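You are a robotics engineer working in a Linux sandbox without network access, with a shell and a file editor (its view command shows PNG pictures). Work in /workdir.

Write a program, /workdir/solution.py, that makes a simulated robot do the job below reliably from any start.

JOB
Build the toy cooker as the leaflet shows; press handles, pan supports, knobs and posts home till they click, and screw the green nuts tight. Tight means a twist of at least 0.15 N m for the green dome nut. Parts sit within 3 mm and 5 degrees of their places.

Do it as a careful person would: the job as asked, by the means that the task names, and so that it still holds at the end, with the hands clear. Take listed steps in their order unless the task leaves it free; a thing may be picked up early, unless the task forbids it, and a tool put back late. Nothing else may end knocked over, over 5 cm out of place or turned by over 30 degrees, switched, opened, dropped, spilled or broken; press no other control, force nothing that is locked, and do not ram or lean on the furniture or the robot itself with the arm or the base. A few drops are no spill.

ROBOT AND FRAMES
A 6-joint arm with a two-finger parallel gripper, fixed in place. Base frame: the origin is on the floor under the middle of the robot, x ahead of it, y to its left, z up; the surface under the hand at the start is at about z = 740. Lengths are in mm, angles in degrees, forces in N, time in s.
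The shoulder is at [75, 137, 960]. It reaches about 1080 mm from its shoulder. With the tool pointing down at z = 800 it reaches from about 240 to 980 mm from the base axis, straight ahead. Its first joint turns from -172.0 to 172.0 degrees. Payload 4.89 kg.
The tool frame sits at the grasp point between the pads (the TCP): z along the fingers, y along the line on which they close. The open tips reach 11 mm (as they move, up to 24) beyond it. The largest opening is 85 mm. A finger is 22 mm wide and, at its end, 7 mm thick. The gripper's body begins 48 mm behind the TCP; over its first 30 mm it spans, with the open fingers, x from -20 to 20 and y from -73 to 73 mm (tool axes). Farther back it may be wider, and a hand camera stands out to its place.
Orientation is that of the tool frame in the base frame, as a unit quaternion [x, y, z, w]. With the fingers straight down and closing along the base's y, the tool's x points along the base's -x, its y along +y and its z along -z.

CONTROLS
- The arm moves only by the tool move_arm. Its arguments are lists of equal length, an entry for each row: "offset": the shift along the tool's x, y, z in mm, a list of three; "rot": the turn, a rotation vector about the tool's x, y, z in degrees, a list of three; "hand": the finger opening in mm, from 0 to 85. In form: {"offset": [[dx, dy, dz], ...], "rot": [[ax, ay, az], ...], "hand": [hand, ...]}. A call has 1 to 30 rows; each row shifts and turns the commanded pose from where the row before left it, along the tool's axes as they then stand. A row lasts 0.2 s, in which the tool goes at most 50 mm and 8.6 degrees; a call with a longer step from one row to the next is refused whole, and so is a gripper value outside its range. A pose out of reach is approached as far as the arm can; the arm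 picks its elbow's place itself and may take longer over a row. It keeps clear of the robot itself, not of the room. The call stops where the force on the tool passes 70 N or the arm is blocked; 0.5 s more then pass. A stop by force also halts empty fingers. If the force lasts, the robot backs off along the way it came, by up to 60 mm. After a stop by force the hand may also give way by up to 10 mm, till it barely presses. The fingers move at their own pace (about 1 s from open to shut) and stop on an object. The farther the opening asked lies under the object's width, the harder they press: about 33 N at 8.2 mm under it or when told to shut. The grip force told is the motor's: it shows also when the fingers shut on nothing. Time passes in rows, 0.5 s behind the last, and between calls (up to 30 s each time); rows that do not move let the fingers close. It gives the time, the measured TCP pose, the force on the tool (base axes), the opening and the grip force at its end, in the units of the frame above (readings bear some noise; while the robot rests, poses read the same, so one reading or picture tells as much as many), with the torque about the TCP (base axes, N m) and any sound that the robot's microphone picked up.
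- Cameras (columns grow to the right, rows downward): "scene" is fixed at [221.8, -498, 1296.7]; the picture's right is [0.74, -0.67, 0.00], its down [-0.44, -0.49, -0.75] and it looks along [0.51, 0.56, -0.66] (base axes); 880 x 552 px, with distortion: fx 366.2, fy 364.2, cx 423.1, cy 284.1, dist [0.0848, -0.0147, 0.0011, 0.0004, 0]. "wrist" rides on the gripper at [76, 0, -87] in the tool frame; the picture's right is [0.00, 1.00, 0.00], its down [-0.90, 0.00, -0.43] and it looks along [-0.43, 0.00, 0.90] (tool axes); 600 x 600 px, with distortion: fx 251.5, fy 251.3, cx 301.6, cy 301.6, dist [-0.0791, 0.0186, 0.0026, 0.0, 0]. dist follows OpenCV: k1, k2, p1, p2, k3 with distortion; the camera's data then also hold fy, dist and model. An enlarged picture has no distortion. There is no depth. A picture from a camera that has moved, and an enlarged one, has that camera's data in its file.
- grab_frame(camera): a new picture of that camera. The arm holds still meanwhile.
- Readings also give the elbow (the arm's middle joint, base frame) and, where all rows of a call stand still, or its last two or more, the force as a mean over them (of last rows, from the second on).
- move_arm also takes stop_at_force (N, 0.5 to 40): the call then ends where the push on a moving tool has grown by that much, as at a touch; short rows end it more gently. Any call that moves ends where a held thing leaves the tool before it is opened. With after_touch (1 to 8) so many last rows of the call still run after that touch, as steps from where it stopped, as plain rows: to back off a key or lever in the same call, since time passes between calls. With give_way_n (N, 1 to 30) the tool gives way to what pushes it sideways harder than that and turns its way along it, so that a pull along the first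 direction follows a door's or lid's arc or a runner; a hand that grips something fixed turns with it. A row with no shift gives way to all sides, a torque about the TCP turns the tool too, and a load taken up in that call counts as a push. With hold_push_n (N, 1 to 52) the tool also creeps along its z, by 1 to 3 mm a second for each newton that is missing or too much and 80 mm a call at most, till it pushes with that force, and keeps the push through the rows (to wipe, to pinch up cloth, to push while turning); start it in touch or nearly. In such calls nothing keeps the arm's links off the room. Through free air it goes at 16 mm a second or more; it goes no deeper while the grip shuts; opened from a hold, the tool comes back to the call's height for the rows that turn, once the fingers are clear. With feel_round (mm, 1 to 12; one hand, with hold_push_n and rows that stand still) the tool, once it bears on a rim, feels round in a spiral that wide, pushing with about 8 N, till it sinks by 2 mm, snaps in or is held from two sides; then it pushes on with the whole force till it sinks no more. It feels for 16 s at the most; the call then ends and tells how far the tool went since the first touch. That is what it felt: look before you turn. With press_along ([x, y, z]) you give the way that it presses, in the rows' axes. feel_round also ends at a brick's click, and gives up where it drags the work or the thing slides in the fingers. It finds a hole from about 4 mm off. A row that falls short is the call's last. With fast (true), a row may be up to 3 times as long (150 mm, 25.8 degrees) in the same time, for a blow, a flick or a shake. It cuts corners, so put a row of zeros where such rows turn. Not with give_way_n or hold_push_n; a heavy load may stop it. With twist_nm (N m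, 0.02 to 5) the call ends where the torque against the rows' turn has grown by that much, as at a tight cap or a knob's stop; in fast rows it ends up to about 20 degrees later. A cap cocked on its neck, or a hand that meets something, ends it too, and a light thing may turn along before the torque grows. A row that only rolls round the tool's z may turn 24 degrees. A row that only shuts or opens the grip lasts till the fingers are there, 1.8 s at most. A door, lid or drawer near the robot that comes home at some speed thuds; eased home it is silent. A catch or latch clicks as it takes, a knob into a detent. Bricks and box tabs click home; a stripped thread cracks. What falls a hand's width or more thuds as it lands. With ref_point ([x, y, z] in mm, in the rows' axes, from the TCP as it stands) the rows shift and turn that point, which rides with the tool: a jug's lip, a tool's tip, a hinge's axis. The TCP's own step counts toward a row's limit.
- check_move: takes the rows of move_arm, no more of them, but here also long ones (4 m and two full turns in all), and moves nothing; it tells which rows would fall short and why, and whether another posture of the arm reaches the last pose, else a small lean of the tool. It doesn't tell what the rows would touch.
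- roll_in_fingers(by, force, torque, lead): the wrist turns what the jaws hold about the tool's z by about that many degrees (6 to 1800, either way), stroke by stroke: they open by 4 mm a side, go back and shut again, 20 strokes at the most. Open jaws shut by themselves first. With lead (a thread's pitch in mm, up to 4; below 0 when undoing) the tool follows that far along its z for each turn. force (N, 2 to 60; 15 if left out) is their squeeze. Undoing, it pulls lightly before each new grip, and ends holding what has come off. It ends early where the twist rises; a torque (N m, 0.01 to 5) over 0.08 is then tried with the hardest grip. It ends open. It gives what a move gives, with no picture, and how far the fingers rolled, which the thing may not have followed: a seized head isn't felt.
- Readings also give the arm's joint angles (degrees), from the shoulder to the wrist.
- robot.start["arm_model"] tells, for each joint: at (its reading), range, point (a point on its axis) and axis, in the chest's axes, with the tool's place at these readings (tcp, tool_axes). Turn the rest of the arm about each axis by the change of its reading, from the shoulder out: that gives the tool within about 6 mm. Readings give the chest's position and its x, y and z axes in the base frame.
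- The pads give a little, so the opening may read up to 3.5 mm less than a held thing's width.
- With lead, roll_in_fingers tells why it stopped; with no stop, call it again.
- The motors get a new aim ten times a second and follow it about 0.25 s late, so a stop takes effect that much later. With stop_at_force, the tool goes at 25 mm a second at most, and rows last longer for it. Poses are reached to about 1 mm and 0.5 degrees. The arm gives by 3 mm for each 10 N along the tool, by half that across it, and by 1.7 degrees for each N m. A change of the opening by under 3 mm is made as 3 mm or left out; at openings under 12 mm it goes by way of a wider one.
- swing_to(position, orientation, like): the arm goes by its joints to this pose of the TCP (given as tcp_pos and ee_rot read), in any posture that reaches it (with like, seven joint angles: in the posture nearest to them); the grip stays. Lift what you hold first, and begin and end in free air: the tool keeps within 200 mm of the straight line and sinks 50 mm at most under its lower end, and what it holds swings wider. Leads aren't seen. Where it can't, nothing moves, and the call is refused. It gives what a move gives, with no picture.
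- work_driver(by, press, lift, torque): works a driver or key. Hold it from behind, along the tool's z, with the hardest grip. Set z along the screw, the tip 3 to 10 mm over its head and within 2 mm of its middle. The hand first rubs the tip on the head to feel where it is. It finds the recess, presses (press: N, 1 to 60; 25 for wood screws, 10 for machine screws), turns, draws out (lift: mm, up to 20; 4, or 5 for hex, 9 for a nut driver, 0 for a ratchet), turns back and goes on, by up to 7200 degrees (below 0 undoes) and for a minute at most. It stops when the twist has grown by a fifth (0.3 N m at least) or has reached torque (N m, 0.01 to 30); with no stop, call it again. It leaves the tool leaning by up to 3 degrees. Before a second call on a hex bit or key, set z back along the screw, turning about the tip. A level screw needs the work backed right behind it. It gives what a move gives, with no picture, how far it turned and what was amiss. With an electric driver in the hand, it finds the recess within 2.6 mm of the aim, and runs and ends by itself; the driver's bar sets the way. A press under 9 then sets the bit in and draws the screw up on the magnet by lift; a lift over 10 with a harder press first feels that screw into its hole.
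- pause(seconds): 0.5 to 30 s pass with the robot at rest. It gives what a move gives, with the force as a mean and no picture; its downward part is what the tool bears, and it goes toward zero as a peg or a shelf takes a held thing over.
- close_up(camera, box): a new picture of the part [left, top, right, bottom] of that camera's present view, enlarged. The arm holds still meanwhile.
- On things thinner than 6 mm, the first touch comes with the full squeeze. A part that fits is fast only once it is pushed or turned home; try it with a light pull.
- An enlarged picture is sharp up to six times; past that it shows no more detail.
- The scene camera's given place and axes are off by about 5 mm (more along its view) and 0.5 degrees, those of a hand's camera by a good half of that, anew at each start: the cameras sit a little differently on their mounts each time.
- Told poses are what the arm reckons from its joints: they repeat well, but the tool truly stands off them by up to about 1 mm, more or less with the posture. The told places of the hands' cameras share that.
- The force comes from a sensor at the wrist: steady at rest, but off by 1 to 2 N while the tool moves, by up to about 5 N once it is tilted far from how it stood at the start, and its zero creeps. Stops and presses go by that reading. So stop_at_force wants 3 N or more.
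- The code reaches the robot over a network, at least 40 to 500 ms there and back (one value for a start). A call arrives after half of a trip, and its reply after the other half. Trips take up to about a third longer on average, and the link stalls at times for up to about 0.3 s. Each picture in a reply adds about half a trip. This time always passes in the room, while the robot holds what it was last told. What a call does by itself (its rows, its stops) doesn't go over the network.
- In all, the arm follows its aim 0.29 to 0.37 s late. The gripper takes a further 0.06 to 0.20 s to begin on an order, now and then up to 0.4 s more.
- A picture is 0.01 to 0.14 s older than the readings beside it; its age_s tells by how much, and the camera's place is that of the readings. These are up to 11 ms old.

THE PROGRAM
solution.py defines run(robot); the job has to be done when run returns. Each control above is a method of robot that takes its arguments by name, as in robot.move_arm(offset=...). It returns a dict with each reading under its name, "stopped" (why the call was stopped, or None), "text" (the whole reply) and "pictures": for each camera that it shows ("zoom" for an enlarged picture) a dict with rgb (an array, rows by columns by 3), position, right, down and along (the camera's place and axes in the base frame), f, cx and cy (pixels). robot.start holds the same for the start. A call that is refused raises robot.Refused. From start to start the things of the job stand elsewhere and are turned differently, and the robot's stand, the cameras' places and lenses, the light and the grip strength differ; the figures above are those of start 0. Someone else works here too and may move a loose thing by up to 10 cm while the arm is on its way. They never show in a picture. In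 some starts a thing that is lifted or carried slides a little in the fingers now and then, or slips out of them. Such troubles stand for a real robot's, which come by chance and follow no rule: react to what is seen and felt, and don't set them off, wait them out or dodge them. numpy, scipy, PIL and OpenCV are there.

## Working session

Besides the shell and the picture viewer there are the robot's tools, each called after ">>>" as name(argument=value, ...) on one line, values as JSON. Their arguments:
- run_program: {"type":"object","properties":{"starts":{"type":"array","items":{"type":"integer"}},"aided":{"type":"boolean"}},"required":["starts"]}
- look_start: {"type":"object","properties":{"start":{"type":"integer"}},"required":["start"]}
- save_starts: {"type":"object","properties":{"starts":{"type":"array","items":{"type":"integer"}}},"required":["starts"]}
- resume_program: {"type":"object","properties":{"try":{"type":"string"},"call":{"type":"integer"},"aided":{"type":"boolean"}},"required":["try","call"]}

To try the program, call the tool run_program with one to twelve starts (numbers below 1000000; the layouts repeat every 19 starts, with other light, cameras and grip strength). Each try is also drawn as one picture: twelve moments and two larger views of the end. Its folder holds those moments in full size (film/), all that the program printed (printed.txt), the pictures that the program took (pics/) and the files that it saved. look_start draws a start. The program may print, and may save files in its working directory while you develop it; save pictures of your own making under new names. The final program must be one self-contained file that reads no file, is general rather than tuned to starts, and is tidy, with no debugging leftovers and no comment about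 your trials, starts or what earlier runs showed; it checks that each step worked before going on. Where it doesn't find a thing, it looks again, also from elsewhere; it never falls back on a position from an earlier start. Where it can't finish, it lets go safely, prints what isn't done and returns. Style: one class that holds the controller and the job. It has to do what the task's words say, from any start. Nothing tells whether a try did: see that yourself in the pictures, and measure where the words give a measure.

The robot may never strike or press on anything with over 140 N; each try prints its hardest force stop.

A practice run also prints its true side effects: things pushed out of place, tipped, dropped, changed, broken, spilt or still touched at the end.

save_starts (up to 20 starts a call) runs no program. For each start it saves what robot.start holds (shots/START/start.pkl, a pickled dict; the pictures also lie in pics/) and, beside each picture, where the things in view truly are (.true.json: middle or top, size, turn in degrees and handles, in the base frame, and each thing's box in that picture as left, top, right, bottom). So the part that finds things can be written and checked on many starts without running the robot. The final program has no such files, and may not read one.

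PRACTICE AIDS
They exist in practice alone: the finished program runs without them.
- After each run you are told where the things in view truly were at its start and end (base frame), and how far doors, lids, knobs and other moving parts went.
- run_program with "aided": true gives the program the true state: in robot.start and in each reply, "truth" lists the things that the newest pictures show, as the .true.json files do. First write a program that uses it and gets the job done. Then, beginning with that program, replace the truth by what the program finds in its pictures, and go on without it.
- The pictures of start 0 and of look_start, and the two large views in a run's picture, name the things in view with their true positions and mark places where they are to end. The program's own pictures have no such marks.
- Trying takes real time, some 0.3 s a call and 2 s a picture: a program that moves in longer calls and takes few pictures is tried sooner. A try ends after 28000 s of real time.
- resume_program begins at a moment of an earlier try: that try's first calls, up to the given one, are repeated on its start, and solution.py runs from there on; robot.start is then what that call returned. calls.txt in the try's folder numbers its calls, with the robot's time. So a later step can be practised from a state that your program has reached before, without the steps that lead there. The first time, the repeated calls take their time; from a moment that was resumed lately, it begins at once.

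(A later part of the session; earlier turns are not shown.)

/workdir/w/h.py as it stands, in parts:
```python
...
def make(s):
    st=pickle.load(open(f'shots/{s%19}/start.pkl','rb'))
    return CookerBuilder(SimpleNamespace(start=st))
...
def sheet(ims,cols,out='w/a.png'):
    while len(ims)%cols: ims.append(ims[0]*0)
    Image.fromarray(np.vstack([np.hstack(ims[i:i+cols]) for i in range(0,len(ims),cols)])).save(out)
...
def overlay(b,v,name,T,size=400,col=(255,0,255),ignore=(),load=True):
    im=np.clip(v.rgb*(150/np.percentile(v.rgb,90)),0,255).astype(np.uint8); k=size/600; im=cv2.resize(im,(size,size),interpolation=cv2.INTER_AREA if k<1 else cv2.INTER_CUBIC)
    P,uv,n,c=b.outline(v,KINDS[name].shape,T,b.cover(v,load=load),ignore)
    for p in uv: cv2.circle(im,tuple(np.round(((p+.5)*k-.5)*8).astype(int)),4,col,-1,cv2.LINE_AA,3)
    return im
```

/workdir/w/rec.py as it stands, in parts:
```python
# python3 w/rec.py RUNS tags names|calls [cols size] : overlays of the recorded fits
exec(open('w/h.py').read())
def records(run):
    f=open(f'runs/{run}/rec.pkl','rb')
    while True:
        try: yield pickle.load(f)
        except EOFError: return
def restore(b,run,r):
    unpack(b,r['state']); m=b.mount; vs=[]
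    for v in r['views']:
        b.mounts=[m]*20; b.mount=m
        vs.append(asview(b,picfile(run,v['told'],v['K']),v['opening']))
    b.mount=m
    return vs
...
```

>>> run_program(starts=[3,5,6,7,9,10])

```text
start 3: the program ran to its end; ended at 1713 s after 728 calls; force stops 0; side effects: none; picture: runs/017_start3/film.png
truly, at the start (base frame, mm): toy cooker body middle [722.0, -45.0, 779.0], turned -87.0 degrees; toy sink middle [882.0, 4.0, 756.0], turned -112.0 degrees; toy spout middle [551.0, -92.0, 748.0], turned 62.0 degrees; toy hob ring middle [767.0, 359.0, 745.0], turned -82.0 degrees; toy hob ring middle [923.0, 283.0, 745.0], turned -160.0 degrees; tiled back panel middle [731.0, -248.0, 788.0], turned 4.0 degrees; blue top rail middle [687.0, 160.0, 745.0], turned 7.0 degrees; red tap handle middle [531.0, -318.0, 749.0], turned 127.0 degrees; blue tap handle middle [675.0, 383.0, 749.0], turned 147.0 degrees; toy pan support middle [765.0, -497.0, 746.0], turned 162.0 degrees; toy cooker knob middle [657.0, 267.0, 749.0], turned 101.0 degrees; grooved post middle [734.0, -298.0, 807.0], turned -86.0 degrees; green dome nut middle [748.0, -389.0, 752.0], turned -58.0 degrees; toy pan support middle [564.0, -437.0, 746.0], turned 32.0 degrees; toy cooker knob middle [876.0, 178.0, 749.0], turned 151.0 degrees; grooved post middle [645.0, -304.0, 807.0], turned -86.0 degrees
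truly, at the end (base frame, mm): toy cooker body middle [722.0, -45.0, 779.0], turned -87.0 degrees; toy sink middle [684.0, 38.0, 798.0], turned -88.0 degrees; toy spout middle [728.0, 39.0, 822.0], turned -86.0 degrees; toy hob ring middle [736.0, -78.0, 805.0], turned -38.0 degrees; toy hob ring middle [739.0, -153.0, 805.0], turned 152.0 degrees; tiled back panel middle [733.0, -252.0, 788.0], turned 4.0 degrees; blue top rail middle [687.0, 160.0, 745.0], turned 7.0 degrees; red tap handle middle [594.0, -206.0, 752.0], turned 112.0 degrees; blue tap handle middle [745.0, -2.0, 809.0], turned -179.0 degrees; toy pan support middle [791.0, -294.0, 767.0], turned -168.0 degrees; toy cooker knob middle [662.0, -81.0, 809.0], turned 78.0 degrees; grooved post middle [789.0, -75.0, 862.0], turned -88.0 degrees; green dome nut middle [748.0, -389.0, 752.0], turned -58.0 degrees; toy pan support middle [735.0, -78.0, 817.0], turned 2.0 degrees; toy cooker knob middle [665.0, -156.0, 809.0], turned 117.0 degrees; grooved post middle [645.0, -304.0, 807.0], turned -86.0 degrees
Setback at the sink: the sink slipped out of the fingers
Setback at the spout: the spout slipped out of the fingers
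Setback at the red handle: the red handle did not come between the fingers as meant
Setback at the red handle: the red handle slipped out of the fingers
Setback at the red handle: the red handle is in the fingers' way
Setback at the red handle: the red handle is in the fingers' way
NOT DONE 2 red handle
Setback at the blue handle: the blue handle slipped out of the fingers
Setback at the ring: the ring slipped out of the fingers
Setback at the ring: the ring slipped out of the fingers
Setback at the support: the support slipped out of the fingers
Setback at the support: no way to take the support to its seat
Setback at the support: no way to take the support to its seat
Setback at the support: no way to take the support to its seat
Setback at the support: no way to take the support to its seat
NOT DONE 7 support
Setback at the knob: the knob slipped out of the fingers
Setback at the post: the post slipped out of the fingers
Setback at the post: the post did not go into its seat
Setback at the post: the post did not go into its seat
Setback at the post: the post did not go into its seat
NOT DONE 10 post
end at 1713.1 cpu 164

start 5: the program ran to its end; ended at 2244 s after 898 calls; force stops 0; side effects: none; picture: runs/017_start5/film.png
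truly, at the start (base frame, mm): toy cooker body middle [666.0, -25.0, 779.0], turned 18.0 degrees; toy sink middle [775.0, 316.0, 756.0], turned -39.0 degrees; toy spout middle [604.0, -466.0, 748.0], turned -61.0 degrees; toy hob ring middle [663.0, 331.0, 745.0], turned 121.0 degrees; toy hob ring middle [671.0, 458.0, 745.0], turned -169.0 degrees; tiled back panel middle [652.0, -231.0, 788.0], turned 4.0 degrees; blue top rail middle [634.0, 205.0, 745.0], turned -1.0 degrees; red tap handle middle [715.0, -377.0, 749.0], turned 18.0 degrees; blue tap handle middle [568.0, 331.0, 749.0], turned -158.0 degrees; toy pan support middle [755.0, -519.0, 746.0], turned 142.0 degrees; toy cooker knob middle [865.0, 452.0, 749.0], turned 22.0 degrees; grooved post middle [656.0, -281.0, 807.0], turned -86.0 degrees; green dome nut middle [694.0, -442.0, 752.0], turned 22.0 degrees; toy pan support middle [579.0, -362.0, 746.0], turned -2.0 degrees; toy cooker knob middle [530.0, 143.0, 749.0], turned 91.0 degrees; grooved post middle [566.0, -288.0, 807.0], turned -86.0 degrees
truly, at the end (base frame, mm): 
Setback at the sink: the sink slipped out of the fingers
Setback at the sink: no way to take the sink to its seat
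Setback at the sink: no way to take the sink to its seat
Setback at the sink: no way to take the sink to its seat
NOT DONE 0 sink
Setback at the spout: the spout slipped out of the fingers
Setback at the blue handle: the blue handle slipped out of the fingers
Setback at the blue handle: the blue handle is not in sight
Setback at the blue handle: the blue handle is not in sight
Setback at the blue handle: the blue handle is not in sight
NOT DONE 3 blue handle
Setback at the ring: the ring slipped out of the fingers
Setback at the support: the support slipped out of the fingers
Setback at the support: no way to take the support to its seat
Setback at the support: no way to take the support to its seat
Setback at the support: no way to take the support to its seat
NOT DONE 7 support
Setback at the knob: the knob slipped out of the fingers
Setback at the knob: the knob slipped out of the fingers
Setback at the rail: the rail slipped out of the fingers
Setback at the rail: the rail slipped out of the fingers
Setback at the nut: the nut slipped out of the fingers
end at 2243.8 cpu 180

start 6: the program ran to its end; ended at 2207 s after 849 calls; force stops 16, the hardest at 115 N; side effects: none; picture: runs/017_start6/film.png
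truly, at the start (base frame, mm): toy cooker body middle [598.0, 53.0, 779.0], turned -91.0 degrees; toy sink middle [698.0, 341.0, 756.0], turned 176.0 degrees; toy spout middle [775.0, 26.0, 748.0], turned -51.0 degrees; toy hob ring middle [596.0, 361.0, 745.0], turned 110.0 degrees; toy hob ring middle [647.0, 481.0, 745.0], turned -64.0 degrees; tiled back panel middle [635.0, -159.0, 788.0], turned 0.0 degrees; blue top rail middle [581.0, 271.0, 745.0], turned 1.0 degrees; red tap handle middle [488.0, -306.0, 749.0], turned 94.0 degrees; blue tap handle middle [584.0, 561.0, 749.0], turned -148.0 degrees; toy pan support middle [754.0, -412.0, 746.0], turned 94.0 degrees; toy cooker knob middle [441.0, 351.0, 749.0], turned -95.0 degrees; grooved post middle [635.0, -209.0, 807.0], turned -90.0 degrees; green dome nut middle [531.0, -413.0, 752.0], turned -123.0 degrees; toy pan support middle [584.0, -318.0, 746.0], turned -154.0 degrees; toy cooker knob middle [494.0, 498.0, 749.0], turned 70.0 degrees; grooved post middle [545.0, -209.0, 807.0], turned -90.0 degrees
truly, at the end (base frame, mm): toy cooker body middle [598.0, 52.0, 779.0], turned -91.0 degrees; toy sink middle [566.0, 37.0, 827.0], turned 174.0 degrees; toy spout middle [789.0, 76.0, 748.0], turned -145.0 degrees; toy hob ring middle [610.0, 19.0, 805.0], turned 77.0 degrees; toy hob ring middle [609.0, -55.0, 805.0], turned -140.0 degrees; tiled back panel middle [677.0, 52.0, 844.0], turned -91.0 degrees; blue top rail middle [676.0, 52.0, 895.0], turned -91.0 degrees; red tap handle middle [625.0, 180.0, 809.0], turned 134.0 degrees; blue tap handle middle [624.0, 94.0, 809.0], turned -135.0 degrees; toy pan support middle [609.0, -56.0, 817.0], turned 89.0 degrees; toy cooker knob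 middle [535.0, -55.0, 809.0], turned -150.0 degrees; grooved post middle [678.0, 183.0, 846.0], turned 89.0 degrees; green dome nut middle [675.0, -80.0, 913.0], turned -93.0 degrees; toy pan support middle [610.0, 19.0, 817.0], turned 180.0 degrees; toy cooker knob middle [494.0, 498.0, 749.0], turned 70.0 degrees; grooved post middle [675.0, -80.0, 846.0], turned -91.0 degrees
Setback at the sink: the sink slipped out of the fingers
Setback at the sink: no way to take the sink to its seat
Setback at the sink: no way to take the sink to its seat
Setback at the sink: no way to take the sink to its seat
NOT DONE 0 sink
Setback at the spout: the spout slipped out of the fingers
Setback at the spout: the spout did not go into its seat
Setback at the spout: the spout did not go into its seat
Setback at the spout: the spout did not go into its seat
NOT DONE 1 spout
Setback at the blue handle: the blue handle slipped out of the fingers
Setback at the knob: the arm was stopped on its way
Setback at the knob: the knob did not go into its seat
Setback at the knob: the knob did not go into its seat
Setback at the knob: the knob did not go into its seat
NOT DONE 8 knob
Setback at the post: the post slipped out of the fingers
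Setback at the rail: the rail slipped out of the fingers
Setback at the nut: the nut slipped out of the fingers
end at 2206.6 cpu 142

start 7: the program ran to its end; ended at 2035 s after 915 calls; force stops 0; side effects: none; picture: runs/017_start7/film.png
truly, at the start (base frame, mm): toy cooker body middle [607.0, -154.0, 779.0], turned 106.0 degrees; toy sink middle [642.0, 300.0, 756.0], turned 14.0 degrees; toy spout middle [856.0, -390.0, 748.0], turned -65.0 degrees; toy hob ring middle [442.0, 134.0, 745.0], turned 26.0 degrees; toy hob ring middle [523.0, 242.0, 745.0], turned -105.0 degrees; tiled back panel middle [515.0, -369.0, 788.0], turned -3.0 degrees; blue top rail middle [550.0, 60.0, 745.0], turned 1.0 degrees; red tap handle middle [409.0, -622.0, 749.0], turned 24.0 degrees; blue tap handle middle [691.0, 148.0, 749.0], turned -77.0 degrees; toy pan support middle [713.0, -477.0, 746.0], turned -61.0 degrees; toy cooker knob middle [415.0, -32.0, 749.0], turned 88.0 degrees; grooved post middle [513.0, -418.0, 807.0], turned -93.0 degrees; green dome nut middle [523.0, -498.0, 752.0], turned -45.0 degrees; toy pan support middle [706.0, -586.0, 746.0], turned 53.0 degrees; toy cooker knob middle [601.0, 169.0, 749.0], turned 102.0 degrees; grooved post middle [423.0, -414.0, 807.0], turned -93.0 degrees
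truly, at the end (base frame, mm): 
Setback at the sink: the sink slipped out of the fingers
Setback at the red handle: the red handle slipped out of the fingers
Setback at the red handle: no way to take the red handle to its seat
Setback at the red handle: no way to take the red handle to its seat
Setback at the red handle: no way to take the red handle to its seat
NOT DONE 2 red handle
Setback at the blue handle: the blue handle slipped out of the fingers
Setback at the ring: the ring slipped out of the fingers
Setback at the support: the support slipped out of the fingers
Setback at the support: no way to take the support to its seat
Setback at the support: no way to take the support to its seat
Setback at the support: no way to take the support to its seat
Setback at the support: no way to take the support to its seat
NOT DONE 7 support
Setback at the knob: the knob slipped out of the fingers
Setback at the post: the post slipped out of the fingers
Setback at the post: the post is not in sight
Setback at the rail: the rail slipped out of the fingers
Setback at the nut: the nut slipped out of the fingers
Setback at the nut: the nut is not in sight
Setback at the nut: the nut is not in sight
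Setback at the nut: the nut is not in sight
Setback at the nut: the nut is not in sight
NOT DONE 15 nut
end at 2034.7 cpu 164

start 9: the program ran to its end; ended at 1495 s after 708 calls; force stops 0; side effects: none; picture: runs/017_start9/film.png
truly, at the start (base frame, mm): toy cooker body middle [765.0, 50.0, 779.0], turned -90.0 degrees; toy sink middle [803.0, 317.0, 756.0], turned 39.0 degrees; toy spout middle [590.0, -206.0, 748.0], turned -114.0 degrees; toy hob ring middle [636.0, 454.0, 745.0], turned 179.0 degrees; toy hob ring middle [929.0, 170.0, 745.0], turned 73.0 degrees; tiled back panel middle [775.0, -151.0, 788.0], turned 6.0 degrees; blue top rail middle [596.0, 154.0, 745.0], turned 101.0 degrees; red tap handle middle [710.0, -305.0, 749.0], turned 178.0 degrees; blue tap handle middle [719.0, 254.0, 749.0], turned -9.0 degrees; toy pan support middle [788.0, -378.0, 746.0], turned 176.0 degrees; toy cooker knob middle [886.0, 443.0, 749.0], turned 169.0 degrees; grooved post middle [779.0, -201.0, 807.0], turned -84.0 degrees; green dome nut middle [662.0, -282.0, 752.0], turned -47.0 degrees; toy pan support middle [950.0, -333.0, 746.0], turned -155.0 degrees; toy cooker knob middle [710.0, 405.0, 749.0], turned -80.0 degrees; grooved post middle [690.0, -210.0, 807.0], turned -84.0 degrees
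truly, at the end (base frame, mm): toy cooker body middle [765.0, 50.0, 779.0], turned -90.0 degrees; toy sink middle [731.0, 136.0, 798.0], turned 90.0 degrees; toy spout middle [5.0, -226.0, 54.0], turned -150.0 degrees; toy hob ring middle [777.0, -58.0, 805.0], turned 104.0 degrees; toy hob ring middle [778.0, 17.0, 805.0], turned 54.0 degrees; tiled back panel middle [775.0, -151.0, 788.0], turned 6.0 degrees; blue top rail middle [596.0, 154.0, 745.0], turned 101.0 degrees; red tap handle middle [790.0, 178.0, 809.0], turned -153.0 degrees; blue tap handle middle [790.0, 92.0, 809.0], turned -103.0 degrees; toy pan support middle [777.0, -58.0, 817.0], turned -180.0 degrees; toy cooker knob middle [786.0, 152.0, 809.0], turned -150.0 degrees; grooved post middle [843.0, 182.0, 846.0], turned 90.0 degrees; green dome nut middle [662.0, -282.0, 752.0], turned -47.0 degrees; toy pan support middle [777.0, 17.0, 817.0], turned 180.0 degrees; toy cooker knob middle [703.0, 17.0, 809.0], turned -109.0 degrees; grooved post middle [678.0, -193.0, 771.0], turned -63.0 degrees
Setback at the sink: the sink slipped out of the fingers
Setback at the spout: the spout slipped out of the fingers
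Setback at the spout: the spout is not in sight
Setback at the spout: the spout is not in sight
Setback at the spout: the spout is not in sight
NOT DONE 1 spout
Setback at the ring: the ring slipped out of the fingers
Setback at the ring: the ring slipped out of the fingers
Setback at the support: the support slipped out of the fingers
Setback at the support: the support slipped out of the fingers
Setback at the knob: the knob slipped out of the fingers
Setback at the knob: no way to take the knob to its seat
Setback at the knob: no way to take the knob to its seat
Setback at the knob: no way to take the knob to its seat
NOT DONE 9 knob
Setback at the post: the post slipped out of the fingers
Setback at the post: the post is not in sight
Setback at the post: the post is not in sight
Setback at the post: the post is not in sight
NOT DONE 11 post
end at 1494.9 cpu 169

start 10: the program ran to its end; ended at 2421 s after 972 calls; force stops 0; side effects: none; picture: runs/017_start10/film.png
truly, at the start (base frame, mm): toy cooker body middle [720.0, -106.0, 779.0], turned -98.0 degrees; toy sink middle [652.0, 211.0, 756.0], turned 156.0 degrees; toy spout middle [911.0, -63.0, 748.0], turned -85.0 degrees; toy hob ring middle [937.0, 196.0, 745.0], turned -32.0 degrees; toy hob ring middle [790.0, 228.0, 745.0], turned -82.0 degrees; tiled back panel middle [776.0, -318.0, 788.0], turned -2.0 degrees; blue top rail middle [724.0, 113.0, 745.0], turned 7.0 degrees; red tap handle middle [576.0, -419.0, 749.0], turned 155.0 degrees; blue tap handle middle [801.0, 306.0, 749.0], turned -11.0 degrees; toy pan support middle [749.0, -576.0, 746.0], turned 158.0 degrees; toy cooker knob middle [883.0, 302.0, 749.0], turned -37.0 degrees; grooved post middle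 [774.0, -368.0, 807.0], turned -92.0 degrees; green dome nut middle [580.0, -486.0, 752.0], turned -102.0 degrees; toy pan support middle [651.0, -532.0, 746.0], turned -83.0 degrees; toy cooker knob middle [1030.0, 298.0, 749.0], turned -136.0 degrees; grooved post middle [684.0, -365.0, 807.0], turned -92.0 degrees
truly, at the end (base frame, mm): toy cooker body middle [723.0, -104.0, 779.0], turned -99.0 degrees; toy sink middle [702.0, -15.0, 798.0], turned 81.0 degrees; toy spout middle [747.0, -22.0, 822.0], turned -99.0 degrees; toy hob ring middle [730.0, -139.0, 805.0], turned -61.0 degrees; toy hob ring middle [718.0, -213.0, 805.0], turned -82.0 degrees; tiled back panel middle [800.0, -115.0, 844.0], turned -99.0 degrees; blue top rail middle [676.0, 123.0, 786.0], turned -105.0 degrees; red tap handle middle [769.0, 18.0, 809.0], turned -38.0 degrees; blue tap handle middle [809.0, -238.0, 752.0], turned 173.0 degrees; toy pan support middle [730.0, -138.0, 817.0], turned 171.0 degrees; toy cooker knob middle [645.0, -201.0, 809.0], turned -72.0 degrees; grooved post middle [822.0, 14.0, 846.0], turned 81.0 degrees; green dome nut middle [580.0, -486.0, 752.0], turned -102.0 degrees; toy pan support middle [715.0, -282.0, 759.0], turned -80.0 degrees; toy cooker knob middle [657.0, -127.0, 809.0], turned -172.0 degrees; grooved post middle [779.0, -247.0, 846.0], turned -99.0 degrees
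Setback at the sink: the sink slipped out of the fingers
Setback at the red handle: the red handle slipped out of the fingers
Setback at the blue handle: the blue handle slipped out of the fingers
Setback at the blue handle: no way to take the blue handle to its seat
Setback at the blue handle: the blue handle is not in sight
Setback at the blue handle: the blue handle is not in sight
NOT DONE 3 blue handle
Setback at the ring: the ring slipped out of the fingers
Setback at the ring: the ring slipped out of the fingers
Setback at the support: the support slipped out of the fingers
Setback at the support: no way to take the support to its seat
Setback at the support: no way to take the support to its seat
Setback at the support: no way to take the support to its seat
NOT DONE 7 support
Setback at the knob: the knob slipped out of the fingers
Setback at the rail: the rail slipped out of the fingers
Setback at the rail: the rail is not in sight
Setback at the rail: the rail is not in sight
Setback at the rail: the rail is not in sight
NOT DONE 13 rail
end at 2421.1 cpu 201
```

```bash
cd /workdir; sed -n '/===== 8 knob/,/===== 9/p' runs/017_start6/log.txt | cut -c1-200 | head -40; grep -n "passe\|70 N\|blocked" runs/017_start6/replies.txt | cut -c1-200 | head -4; sed -n '/===== 1 spout/,/===== 2/p' runs/017_start6/log.txt | grep -v -E "shows|locate" | cut -c1-200 | head -40
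```

```text
[449 1064] ===== 8 knob
[451 1070] look knob [-2.48 -0.77  0.    0.    0.   -0.8 ] share 1.00
[456 1081] grip knob lean 0 skew 0 off [ 0.55 -0.   -0.59] width 29.9 force 27.2 [0.0, -0.1, 0.7]
[458 1086] SETBACK the arm was stopped on its way
[460 1089] load knob (array([-0.2, -0.4, -0.4,  0. , -0.8, -0. ]), 0.89, 146, 164) (array([-0.3, -0.4, -0.2,  0. , -2.3, -0. ]), 0.92, 153, 165)
[461 1089] body [1.63 0.   0.13 0.   0.   0.08] share 0.84
[469 1102] above off [ 0.96  2.4  38.94  1.14 -1.51 -0.25] F [-7.5, 4.8, 41.3] M [-0.01, -0.24, -0.01] w 29.6 clicks 4 stopped in row 2: the force on
[470 1103] down off [ 1.55  2.74 39.44  1.07 -1.42 -0.13] F [0.2, -0.9, 1.0] M [0.13, 0.01, 0.0] w 29.6 clicks 4 stopped in row 2: the force on
[471 1105] pushed off [ 1.8   2.78 39.44  1.16 -1.35 -0.13] F [-4.0, 0.9, 8.5] M [0.2, 0.0, 0.03] w 29.6 clicks 4 
[472 1106] SETBACK the knob did not go into its seat
[474 1111] load knob (array([-0. , -0. ,  0. ,  0. , -0.5,  0. ]), 0.88, 141, 163) (array([-0.3,  0.1,  0.5, -0. , -2.2,  0. ]), 0.92, 153, 165)
[476 1115] laid 1.6240139362832906 stopped in row 5: the force on the tool changed by as much as was asked; the commanded pose now lies on the row's line, as far along as the tool got [0.6, 0.0, 0.2]
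[492 1148] locate body [0.71, 0.21] [([597.9, 52.9], -90.4, 0.43, 6), ([597.9, 53.0], -90.4, 0.43, 10), ([597.8, 53.1], 89.7, 0.26, -944)]
[492 1148] locate leaflet [0.84, 0.36] [([865.5, 36.1], 1.7, 0.46, 36), ([865.6, 35.5], 1.7, 0.47, 53)]
[492 1148] locate block [0.64, 0.21] [([633.7, -182.6], -0.3, 0.5, 202), ([633.9, -183.6], -179.8, 0.5, -126), ([636.9, -182.6], -0.3, 0.52, 195)]
[492 1148] shows rail 0.94 19074
[492 1148] shows knob 0.84 424
[492 1148] shows nut 0.89 654
[492 1148] shows nut 0.83 839
[492 1148] shows spout 0.81 2281
[492 1148] shows knob 0.68 1075
[495 1160] look knob [0.63 0.97 0.   0.   0.   0.13] share 0.98
[499 1169] grip knob lean 0 skew 0 off [-0.21 -0.    0.01] width 29.2 force 25.0 [0.3, -0.6, 0.9]
[502 1177] load knob (array([-1. , -0.4, -0.3, -0. , -0.6, -0. ]), 0.75, 119, 157) (array([-1.3, -0.3,  0.3,  0. , -2.2, -0. ]), 0.85, 136, 158)
[503 1177] body [ 1.42  1.11  0.17  0.    0.   -0.84] share 0.82
[511 1188] above off [ 1.43  1.23 38.95  0.87 -1.41  0.15] F [-8.5, 3.5, 41.3] M [0.03, -0.24, 0.13] w 29.2 clicks 4 stopped in row 2: the force on
[512 1190] down off [ 2.99  1.26 39.75  0.87 -1.41  0.04] F [0.4, -0.4, 0.7] M [0.05, 0.07, 0.0] w 29.2 clicks 4 stopped in row 2: the force on
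[513 1192] pushed off [ 2.8   2.07 39.66  0.94 -1.5   0.15] F [-2.1, 0.1, 8.0] M [0.04, 0.0, 0.0] w 29.2 clicks 4 
[514 1193] SETBACK the knob did not go into its seat
[516 1195] load knob (array([-0.2,  0. , -0.1, -0. , -0.6, -0. ]), 0.73, 112, 160) (array([-0.4,  0.1,  0.4, -0. , -2.2, -0. ]), 0.81, 133, 161)
[517 1195] body [ 0.07 -0.18  0.1   0.    0.   -0.03] share 0.81
[525 1207] above off [ 4.35  3.31 39.57  1.5  -2.11  0.33] F [-7.5, 2.4, 64.3] M [-0.07, -0.45, 0.02] w 29.2 clicks 4 
[526 1208] down off [ 4.51  3.63 40.16  1.43 -2.02  0.33] F [-3.2, -0.6, 5.8] M [0.08, 0.03, 0.0] w 29.2 clicks 4 stopped in row 2: the force on
[527 1210] pushed off [ 4.63  3.81 40.17  1.67 -2.13  0.44] F [-2.4, -0.1, 8.2] M [0.08, -0.02, 0.03] w 29.2 clicks 4 
[528 1211] SETBACK the knob did not go into its seat
[530 1216] load knob (array([ 0. , -0.1,  0. , -0. , -0.6,  0.1]), 0.84, 134, 162) (array([-0.4, -0.3,  0.8,  0.1, -0.1,  0.1]), 0.86, 133, 165)
[532 1219] laid 2.3284610135564208 stopped in row 3: the force on the tool changed by as much as was asked; the commanded pose now lies on the row's line, as far along as the tool got [0.2, -0.4, 1.0]
[536 1228] NOT DONE
[536 1228] ===== 9 knob
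2757:stopped in row 3: the force on the tool passed its limit at 77 N (the readings are from after the stop); the commanded pose is now the measured one
5062:stopped in row 11: the force on the tool passed its limit at 105 N (the readings are from after the stop); the commanded pose is now the measured one
5111:stopped in row 2: the force on the tool passed its limit at 115 N (the readings are from after the stop); the commanded pose is now the measured one
5127:stopped in row 3: the force on the tool passed its limit at 70 N (the readings are from after the stop); the commanded pose is now the measured one
[86 196] ===== 1 spout
[100 225] look spout [ 3.23 -0.64 -0.    0.   -0.   -1.34] share 0.57
[104 234] grip spout lean 0 skew 0 off [-0.94 -0.    0.05] width 20.4 force 30.3 [0.2, -0.4, 0.8]
[107 238] DROPPED spout [797.1   14.42 794.32]
[108 243] SETBACK the spout slipped out of the fingers
[122 271] seek spout [(0.81, [824.0, 16.0, 751.0]), (0.5, [768.0, 26.0, 751.0]), (0.5, [778.0, 70.0, 751.0]), (0.5, [797.0, 15.0, 794.0])]
[130 296] examine spout [(0.8, 816, -0.02), (0.53, 86, -0.2), (0.52, 71, 0.58), (0.36, -168, 0.64), (0.33, -250, -0.12), (0.28, -330, -0.07), (0.44, 163, -0.02), (0.53, 133, 0.01)]
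[130 296] found spout [824.42  14.7  751.05] rest 1 tilt 2.9 z 0.0 share 0.63 None False
[132 302] look spout [ 1.13  0.16 -0.    0.    0.   -0.16] share 0.52
[136 311] grip spout lean 0 skew 0 off [ 0.64  0.   -0.05] width 20.7 force 29.8 [0.3, -0.4, 0.5]
[139 318] load spout (array([ 0.8, -0.4,  0.4, -1.6,  2.7, -0.1]), 0.72, 170, 314) (array([ 0.7, -0.4,  0.6, -1.5,  2.7, -0. ]), 0.68, 181, 313)
[141 323] laid -0.8547575175834936 stopped in row 10: the force on the tool changed by as much as was asked; the commanded pose now lies on the row's line, as far along as the tool got [0.5, -0.3, 0.4
[146 339] look spout [-0.38  1.7  -0.    0.   -0.   -0.13] share 0.79
[150 348] grip spout lean 45 skew 0.0 off [0.34 0.   0.53] width 18.9 force 27.9 [0.4, -0.8, 0.6]
[154 363] load spout (array([-0.6, -0.2, -0.2,  0.5,  0.3,  0.7]), 0.62, 88, 194) (array([-0.9, -0.2, -0.2,  0.5,  0.7,  0.7]), 0.65, 97, 195)
[155 363] body [ 0.47 -0.21 -0.1   0.    0.   -0.89] share 0.89
[163 377] above off [-1.16 -0.15 17.28  0.11  0.45 -0.41] F [0.5, -0.7, 0.1] M [0.0, 0.08, -0.1] w 18.9 clicks 0 
[164 378] down off [-1.22  0.3  16.94  0.15  0.56 -0.3 ] F [0.5, -0.7, 0.7] M [0.06, 0.03, -0.04] w 18.9 clicks 0 stopped in row 3: the force on
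[165 380] pushed off [-0.2   1.27 16.59  0.17  0.08 -0.19] F [0.8, -3.2, 8.3] M [-0.14, 0.14, -0.04] w 18.9 clicks 0 
[166 397] felt off [ 1.36  1.26 14.88 -0.06  0.46 -1.2 ] F [1.8, -0.1, 7.5] M [-0.05, 0.12, -0.05] w 18.9 clicks 0 
[167 399] SETBACK the spout did not go into its seat
[170 412] load spout (array([-0. ,  0.3, -0. , -0.2, -0. , -0.5]), 0.3, -26, 188) (array([-0.9,  0.4,  9.2, -0.8, -0.6, -0.7]), 0.28, -25, 207)
[172 416] laid 6.363898777529812 stopped in row 6: the force on the tool changed by as much as was asked; the commanded pose now lies on the row's line, as far along as the tool got [0.7, -1.3, 1.2]
[188 448] seek spout [(0.74, [774.0, 38.0, 751.0]), (0.48, [822.0, 88.0, 751.0]), (0.45, [778.0, 96.0, 751.0])]
[196 473] examine spout [(0.83, 753, -0.05), (0.31, -293, 0.28), (0.32, -267, 0.32), (0.4, -15, -0.14), (0.34, -341, 0.07), (0.31, -352, 0.02), (0.41, -176, -0.07), (0.47, -21, -0.06)]
[196 473] found spout [775.28  38.89 751.05] rest 1 tilt 1.0 z 0.8 share 0.74 None False
[198 479] look spout [-0.29  0.16 -0.    0.   -0.   -0.04] share 0.80
[202 488] grip spout lean 45 skew 0.0 off [-0.03 -0.    1.14] width 18.9 force 29.0 [0.2, -0.8, 0.6]
[206 504] load spout (array([-0. , -0.2, -0.2,  0.8, -0.2,  0.7]), 0.25, 38, 194) (array([-1.2, -0.2, -0.6,  0.8,  0.8,  0.6]), 0.49, 54, 198)
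[207 504] body [ 0.57 -0.06 -0.19  0.    0.   -0.89] share 0.88
[215 517] above off [ 0.36  0.03 19.25 -0.03  0.21 -0.33] F [0.3, -1.4, -0.3] M [0.05, 0.07, -0.07] w 18.9 clicks 0 
[216 519] down off [ 0.45  0.24 18.85 -0.03  0.21 -0.33] F [0.7, -1.1, -0.4] M [0.02, 0.07, -0.09] w 18.9 clicks 0 stopped in row 3: the force on
[217 521] pushed off [ 0.9   0.73 18.47  0.06 -0.49 -0.19] F [-0.3, -2.1, 7.6] M [-0.12, 0.15, -0.08] w 18.9 clicks 0 
[218 538] felt off [ 1.81  0.39 15.52 -0.07 -0.02  0.73] F [0.1, -3.5, 7.8] M [-0.02, 0.18, -0.07] w 18.9 clicks 0 
[219 540] SETBACK the spout did not go into its seat
[221 542] load spout (array([ 0. ,  0.5, -0.2,  0.6, -0.1, -0.4]), 0.26, -25, 185) (array([ 0.1,  0.4, -0.2,  0.7, -0.1, -0.3]), 0.27, -20, 184)
[222 542] body [-0.04 -0.14 -0.01  0.    0.   -0.07] share 0.78
[226 549] above off [ 0.13  0.41 19.99  0.08 -0.23  0.05] F [7.0, -2.9, 5.5] M [0.07, 0.02, 0.01] w 18.9 clicks 0 
[227 550] down off [-0.12 -1.28 19.38 -0.32  0.11 -0.23] F [0.5, -0.5, 0.8] M [-0.05, 0.07, -0.08] w 18.9 clicks 0 stopped in row 3: the force on
[228 552] pushed off [ 0.16 -0.7  18.9  -0.04 -0.26 -0.1 ] F [-0.9, -2.4, 8.7] M [-0.02, 0.14, -0.09] w 18.9 clicks 0 
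```

```bash
cd /workdir; for s in 3 5 6 7 9 10; do echo "== $s"; grep -E "DROPPED|found|NOT DONE|SETBACK" runs/017_start$s/log.txt | grep -v "slipped out" | sed -E 's/^\[([0-9]+) [0-9]+\]/\1/; s/SETBACK //; s/ +/ /g' | awk '{k=$0; sub(/^[0-9]+ /,"",k); if (k!=p) print; p=k}' | cut -c1-120; done
```

```text
== 3
34 DROPPED sink [841.33 9.97 842.06]
57 found sink [883.9 3.67 740.06] rest 0 tilt 2.0 z -0.5 share 0.63 None False
65 found support [ 764.75 -497.8 740.06] rest 0 tilt 0.3 z -0.5 share 0.74 None False
97 DROPPED spout [575. 300. 803.13]
120 found spout [617.75 250.19 750.86] rest 0 tilt 1.0 z 0.9 share 0.74 None False
168 the red handle did not come between the fingers as meant
190 found support [ 764.99 -497.88 740.06] rest 0 tilt 0.8 z -0.5 share 0.74 None False
198 found knob [645.63 297.78 740.06] rest 0 tilt 1.4 z 0.2 share 0.88 None False
209 found red handle [ 556.85 -247.56 740.06] rest 0 tilt 4.0 z 0.1 share 0.83 None False
219 DROPPED red handle [ 650.98 -146.04 842.06]
242 found support [ 764.84 -497.79 740.06] rest 0 tilt 0.2 z -0.5 share 0.74 None False
252 found red handle [ 602.03 -202.13 752.06] rest 1 tilt 1.2 z 1.8 share 0.76 None False
257 the red handle is in the fingers' way
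281 found red handle [ 585.82 -208.55 752.06] rest 1 tilt 1.8 z 0.8 share 0.69 None False
287 the red handle is in the fingers' way
289 NOT DONE
310 found red handle [ 585.93 -208.61 752.06] rest 1 tilt 2.5 z 0.6 share 0.69 None False
321 DROPPED blue handle [743.53 163.96 878.06]
344 found support [ 764.96 -497.74 740.06] rest 0 tilt 0.5 z -0.5 share 0.71 None False
352 found blue handle [728.95 221.71 740.06] rest 0 tilt 1.0 z -0.0 share 0.75 None False
378 DROPPED ring [747.32 -53.2 890.06]
401 found ring [763.07 -29.41 809.15] rest 0 tilt 21.9 z 69.1 share 0.7 body False
428 DROPPED ring [926.95 185.35 830.06]
451 found ring [923.23 275.03 740.06] rest 0 tilt 1.0 z -0.1 share 0.83 None False
459 found support [ 764.85 -497.81 740.06] rest 0 tilt 0.3 z -0.5 share 0.74 None False
485 DROPPED support [ 790.13 -270.18 878.06]
508 found support [ 791.04 -295.54 760.4 ] rest 0 tilt 1.8 z 20.3 share 0.71 block False
525 no way to take the support to its seat
569 NOT DONE
607 DROPPED knob [870.65 146.78 830.06]
630 found knob [879.06 175.16 740.06] rest 0 tilt 3.4 z 0.0 share 0.9 None False
664 DROPPED post [798.48 4.97 845.06]
687 found post [795.35 -76.09 808.89] rest 0 tilt 0.6 z 68.8 share 0.54 body False
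702 the post did not go into its seat
727 NOT DONE
== 5
33 DROPPED sink [714.63 54.92 854.6 ]
56 found sink [802.91 239.71 775.21] rest 0 tilt 161.5 z 34.6 share 0.47 None False
56 no way to take the sink to its seat
87 NOT DONE
110 DROPPED spout [ 642.71 -389.98 888.95]
134 found spout [ 667.53 -477.65 751.4 ] rest 0 tilt 1.3 z 0.3 share 0.64 None False
198 DROPPED blue handle [624.57 129.58 830.6 ]
221 found support [ 579.24 -361.41 740.6 ] rest 0 tilt 0.5 z -0.6 share 0.86 None False
237 found nut [ 684.14 -438.44 740.6 ] rest 0 tilt 4.0 z 0.9 share 0.94 None False
237 the blue handle is not in sight
267 NOT DONE
287 found support [ 579.24 -361.55 740.6 ] rest 0 tilt 0.5 z -0.4 share 0.86 None False
297 DROPPED ring [702.3 161.62 830.63]
320 found ring [689.13 235.75 745.25] rest 0 tilt 13.4 z 4.6 share 0.97 None False
382 DROPPED support [ 819.2 -258.31 866.64]
405 found support [ 860.11 -311.75 753.95] rest 0 tilt 179.6 z 13.4 share 0.7 None False
405 no way to take the support to its seat
427 found support [ 859.82 -311.78 754.22] rest 0 tilt 179.9 z 13.6 share 0.74 None False
427 no way to take the support to its seat
449 found support [ 859.64 -311.49 754.2 ] rest 0 tilt 179.8 z 13.6 share 0.71 None False
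449 no way to take the support to its seat
451 NOT DONE
471 found support [ 860.02 -311.75 753.9 ] rest 0 tilt 179.6 z 13.3 share 0.69 None False
479 DROPPED knob [562.72 119.65 830.6 ]
502 found support [ 859.96 -311.67 754.1 ] rest 0 tilt 179.1 z 13.5 share 0.74 None False
510 found knob [524.83 149.42 740.6 ] rest 0 tilt 0.7 z -0.2 share 0.92 None False
551 DROPPED knob [827.27 227.35 818.6 ]
575 found support [ 859.98 -311.64 754.1 ] rest 0 tilt 179.7 z 13.5 share 0.76 None False
584 found knob [804.34 325.63 740.6 ] rest 0 tilt 2.9 z 0.2 share 0.8 None False
693 DROPPED rail [646.14 67.82 938.6 ]
716 found rail [643.14 152.72 740.6 ] rest 0 tilt 1.8 z 0.5 share 0.98 None False
724 found support [ 860.16 -311.67 754.06] rest 0 tilt 179.9 z 13.5 share 0.78 None False
733 found blue handle [740.19 132.29 758.6 ] rest 2 tilt 4.3 z -0.4 share 0.89 None False
763 found rail [640.09 151.4 740.6 ] rest 0 tilt 0.2 z -0.1 share 0.98 None False
771 found support [ 859.69 -311.5 754.27] rest 0 tilt 179.9 z 13.7 share 0.73 None False
833 DROPPED nut [762.1 28.68 938.6 ]
856 found support [ 860.18 -311.55 753.98] rest 0 tilt 178.4 z 13.4 share 0.68 None False
864 found nut [751.74 -44.61 800.56] rest 0 tilt 4.1 z 60.9 share 0.73 body False
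== 6
33 DROPPED sink [565.48 139.15 842.25]
56 found sink [572.82 140.62 776.53] rest 0 tilt 14.1 z 36.3 share 0.47 body False
56 no way to take the sink to its seat
86 NOT DONE
107 DROPPED spout [797.1 14.42 794.32]
130 found spout [824.42 14.7 751.05] rest 1 tilt 2.9 z 0.0 share 0.63 None False
167 the spout did not go into its seat
196 found spout [775.28 38.89 751.05] rest 1 tilt 1.0 z 0.8 share 0.74 None False
219 the spout did not go into its seat
239 NOT DONE
259 found spout [775.52 52.7 751.05] rest 1 tilt 0.8 z 1.3 share 0.75 None False
299 DROPPED blue handle [659.68 301.65 830.25]
323 found blue handle [636.25 430.02 758.25] rest 2 tilt 0.7 z 0.6 share 0.96 None False
458 the arm was stopped on its way
472 the knob did not go into its seat
536 NOT DONE
618 DROPPED post [ 564.87 -195.41 881.25]
649 found post [ 545.45 -209.27 761.07] rest 0 tilt 0.3 z 20.8 share 0.81 block False
706 DROPPED rail [581.92 270.28 896.13]
729 found rail [580.86 270.53 740.25] rest 0 tilt 0.6 z -0.2 share 0.97 None False
771 DROPPED nut [460.5 73.19 830.25]
794 found nut [433.96 69.04 740.25] rest 0 tilt 2.4 z 1.2 share 1.0 None False
== 7
34 DROPPED sink [703.9 97.96 830.28]
57 found sink [701.55 177.46 749.6 ] rest 0 tilt 23.8 z 9.3 share 0.68 None False
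65 found blue handle [693.32 145.53 740.28] rest 0 tilt 0.4 z 0.6 share 1.0 None False
130 DROPPED red handle [ 611.71 -304.01 866.28]
153 found red handle [ 675.41 -381.45 752.28] rest 1 tilt 0.4 z 0.8 share 0.89 None False
153 no way to take the red handle to its seat
183 NOT DONE
203 DROPPED blue handle [693.04 85.87 830.28]
226 found blue handle [669.19 108.88 758.28] rest 2 tilt 2.2 z 0.6 share 0.93 None False
283 DROPPED ring [493.76 82.96 830.28]
306 found ring [443.2 136.97 740.28] rest 0 tilt 1.4 z -0.8 share 0.99 None False
356 DROPPED support [ 686.6 -310.6 890.28]
379 found support [ 723.25 -327.09 753.97] rest 0 tilt 179.5 z 13.7 share 0.86 None False
399 no way to take the support to its seat
443 NOT DONE
483 DROPPED knob [637. -32.73 842.28]
506 found knob [615.59 85.05 747.44] rest 0 tilt 27.7 z 7.2 share 0.97 None False
556 DROPPED post [ 454.38 -360.13 881.28]
603 the post is not in sight
649 found post [ 422.72 -414.22 760.85] rest 0 tilt 0.3 z 20.6 share 0.9 block False
763 DROPPED rail [563.95 -73.65 938.28]
787 found rail [606.41 108.42 740.28] rest 0 tilt 0.3 z 0.4 share 0.98 None False
819 DROPPED nut [ 564.17 -324.31 938.28]
870 the nut is not in sight
914 NOT DONE
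== 9
34 DROPPED sink [772.15 207.84 842.67]
57 found sink [793.17 290.77 740.67] rest 0 tilt 0.1 z -0.4 share 0.79 None False
84 DROPPED spout [ 629.12 -219.04 903.34]
107 found support [ 950.53 -332.95 740.67] rest 0 tilt 0.5 z -0.2 share 0.9 None False
115 the spout is not in sight
145 NOT DONE
165 found support [ 950.5 -333.03 740.67] rest 0 tilt 0.5 z -0.5 share 0.91 None False
228 DROPPED ring [777.64 17.01 854.67]
251 found ring [840.44 54.43 800.67] rest 0 tilt 1.5 z 58.8 share 0.94 body False
259 found support [ 950.69 -333. 740.67] rest 0 tilt 0.1 z -0.6 share 0.96 None False
308 found ring [777.41 -57.52 800.67] rest 0 tilt 0.2 z 59.6 share 0.98 body True
317 DROPPED support [ 870.36 -408.73 782.69]
340 found support [ 918.66 -364.44 740.67] rest 0 tilt 0.4 z 0.0 share 0.92 None False
381 DROPPED support [ 794.42 -348.39 866.67]
404 found support [ 783.34 -387.21 740.67] rest 0 tilt 0.2 z -0.5 share 0.95 None False
465 DROPPED knob [761.39 38.32 854.67]
488 found knob [788.07 152.31 818.55] rest 2 tilt 3.6 z 59.3 share 0.85 body False
488 no way to take the knob to its seat
518 NOT DONE
563 DROPPED post [ 806.6 -126.94 881.67]
611 the post is not in sight
707 NOT DONE
== 10
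32 DROPPED sink [668.48 167.3 830.08]
55 found sink [650.35 212.29 740.08] rest 0 tilt 0.5 z -0.9 share 0.67 None False
119 DROPPED red handle [ 576.6 -419.11 854.08]
143 found support [ 748.41 -575.54 740.08] rest 0 tilt 0.4 z 0.1 share 0.94 None False
151 found red handle [ 581.63 -425.16 752.08] rest 1 tilt 0.6 z 0.2 share 0.89 None False
204 DROPPED blue handle [750.82 -67.65 861.96]
238 found blue handle [ 809.29 -231.56 752.08] rest 1 tilt 5.4 z 0.3 share 0.68 None False
238 no way to take the blue handle to its seat
253 the blue handle is not in sight
276 found support [ 748.54 -575.67 740.08] rest 0 tilt 0.2 z -0.1 share 0.93 None False
276 the blue handle is not in sight
278 NOT DONE
301 found blue handle [ 817.03 -241.47 750.5 ] rest 1 tilt 16.3 z -1.1 share 0.42 None False
310 DROPPED ring [922.79 107.36 818.14]
333 found ring [933.49 196.41 740.08] rest 0 tilt 0.6 z -0.0 share 0.99 None False
361 DROPPED ring [ 762.15 -113.98 890.08]
384 found ring [ 894.52 -102.28 740.08] rest 0 tilt 0.4 z 0.1 share 0.99 None False
393 found support [ 748.59 -575.58 740.08] rest 0 tilt 0.1 z 0.2 share 0.89 None False
440 DROPPED support [ 718.77 -239.4 878.08]
463 found support [ 714.76 -285.76 753.33] rest 0 tilt 28.9 z 13.3 share 0.8 None False
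475 found blue handle [ 810.09 -231.86 752.08] rest 1 tilt 6.0 z -0.2 share 0.67 None False
475 no way to take the support to its seat
506 NOT DONE
529 found blue handle [ 808.84 -240.59 744.05] rest 0 tilt 7.7 z 4.0 share 0.44 None False
539 DROPPED knob [1009.54 284.57 782.15]
562 found knob [1028.15 306.69 740.08] rest 0 tilt 1.8 z 0.6 share 0.89 None False
741 DROPPED rail [799.13 -76.95 938.08]
823 the rail is not in sight
971 NOT DONE
```

```bash
cd /workdir; cat > w/ex.py <<'E'
# python3 w/ex.py size cols nviews run:call ... : examine records
__name__='x'; exec(open('w/rec.py').read())
b=make(0); ims=[]; size=int(sys.argv[1]); nv=int(sys.argv[3])
for a in sys.argv[4:]:
    run,call=a.split(':')
    for r in records(run):
        if str(r['call']) in call.split(',') and r['tag']=='examine':
          for v in restore(b,run,r)[:nv]:
            im=overlay(b,v,r['name'],r['after'],size)
            cv2.putText(im,f"{run[4:]} {r['call']} {r['name']}",(4,16),0,.5,(0,255,255),1); ims.append(im)
sheet(ims,int(sys.argv[2]))
E
python3 w/ex.py 250 6 2 017_start3:252,281,508,687 017_start5:56,405 017_start6:56 017_start7:153 017_start9:488 017_start10:238,463,301; grep -E "seek|examine" runs/017_start10/log.txt | tail -12 | cut -c1-220;  grep -E "seek post|examine post" runs/017_start9/log.txt | head -5 | cut -c1-220; grep -E "seek nut|examine nut" runs/017_start7/log.txt | head -5 | cut -c1-220; grep -E "seek blue|examine blue" runs/017_start5/log.txt | head -4 | cut -c1-220
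```

```text
[877 2152] examine blue handle [(0.29, -281, 0.04), (0.09, -611, -0.84), (0.09, -491, -0.31), (0.09, -622, -0.88), (0.14, -320, 0.99), (0.14, -373, 0.85), (0.05, -454, -0.16), (0.11, -503, -0.2), (0.14, -566, -0.88), (0.
[887 2189] examine blue handle [(0.05, -591, 0.01)]
[897 2225] examine blue handle [(0.07, -505, -0.25), (0.14, -122, -0.97), (0.06, -129, -0.23), (0.04, -139, -0.23), (0.04, -293, 0.99), (0.1, -229, 0.91), (0.12, -137, -0.03), (0.31, -39, -0.25), (0.13, -111, -0.97), (0.
[911 2254] seek rail [(0.47, [674.0, 120.0, 740.0]), (0.24, [718.0, 296.0, 740.0]), (0.2, [623.0, -76.0, 800.0])]
[919 2278] examine rail [(0.36, -251, 1.0), (0.19, -493, -0.84), (0.09, -635, -0.81), (0.08, -480, -0.46), (0.05, -683, 1.0), (0.05, -692, 1.0)]
[927 2298] examine rail [(0.03, -788, 1.0), (0.1, -342, -0.88), (0.01, -351, -0.93), (0.07, -335, -0.81), (0.22, 318, 0.96), (0.22, 320, 0.96)]
[935 2318] examine rail [(0.03, -729, 1.0), (0.13, -194, 0.42), (0.08, -234, -0.9), (0.09, -316, 0.66), (0.13, 157, 0.96), (0.14, 161, 0.96)]
[935 2318] seek blue handle [(0.62, [622.0, -6.0, 752.0]), (0.5, [706.0, 264.0, 752.0]), (0.49, [647.0, -0.0, 812.0]), (0.48, [726.0, 248.0, 752.0])]
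[945 2350] examine blue handle [(0.01, -546, 0.34)]
[953 2368] examine blue handle [(0.41, -70, 0.19), (0.1, -438, -0.34), (0.08, -480, -0.27), (0.1, -618, -0.96), (0.15, -370, 0.85), (0.15, -364, 0.85), (0.12, -493, -0.36), (0.08, -443, -0.19), (0.14, -548, -0.9), (0.13,
[961 2389] examine blue handle [(0.09, -427, -0.1), (0.1, -313, 0.04), (0.16, -236, -0.14), (0.11, -533, -0.96), (0.13, -450, 0.87), (0.13, -448, 0.87), (0.1, -362, 0.16), (0.12, -339, 0.16), (0.1, -567, -0.9), (0.1, -59
[969 2410] examine blue handle [(0.39, -119, 0.09), (0.12, -594, -0.58), (0.12, -583, -0.59), (0.12, -426, -0.33), (0.13, -473, 0.99), (0.13, -392, 0.93), (0.08, -543, 0.03), (0.11, -555, -0.21), (0.06, -752, -1.0), (0.0
[578 1217] seek post [(0.5, [807.0, -127.0, 881.0]), (0.29, [640.0, -216.0, 741.0]), (0.2, [844.0, -82.0, 801.0]), (0.2, [691.0, -210.0, 761.0]), (0.2, [780.0, -202.0, 761.0])]
[586 1239] examine post [(0.12, -338, 1.0)]
[594 1256] examine post [(0.11, -273, 1.0), (0.11, -352, 1.0)]
[603 1276] examine post [(0.15, -306, 1.0), (0.15, -306, 1.0)]
[611 1292] examine post [(0.13, -322, 1.0), (0.13, -322, 1.0), (0.22, -249, -0.8), (0.18, -287, -0.8), (0.18, -279, -0.9), (0.09, -281, 1.0), (0.14, -244, 1.0), (0.08, -450, 0.13), (0.11, -424, -0.13), (0.09, -442, 0.0),
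[834 1716] seek nut [(0.5, [564.0, -324.0, 939.0])]
[842 1734] examine nut [(0.06, -530, 1.0), (0.09, -346, 0.98)]
[884 1969] seek nut []
[898 1996] seek nut []
[912 2024] seek nut []
[221 475] seek blue handle [(0.5, [624.0, 130.0, 830.0])]
[229 494] examine blue handle [(0.0, -572, 1.0)]
[251 539] seek blue handle []
[265 566] seek blue handle []
```

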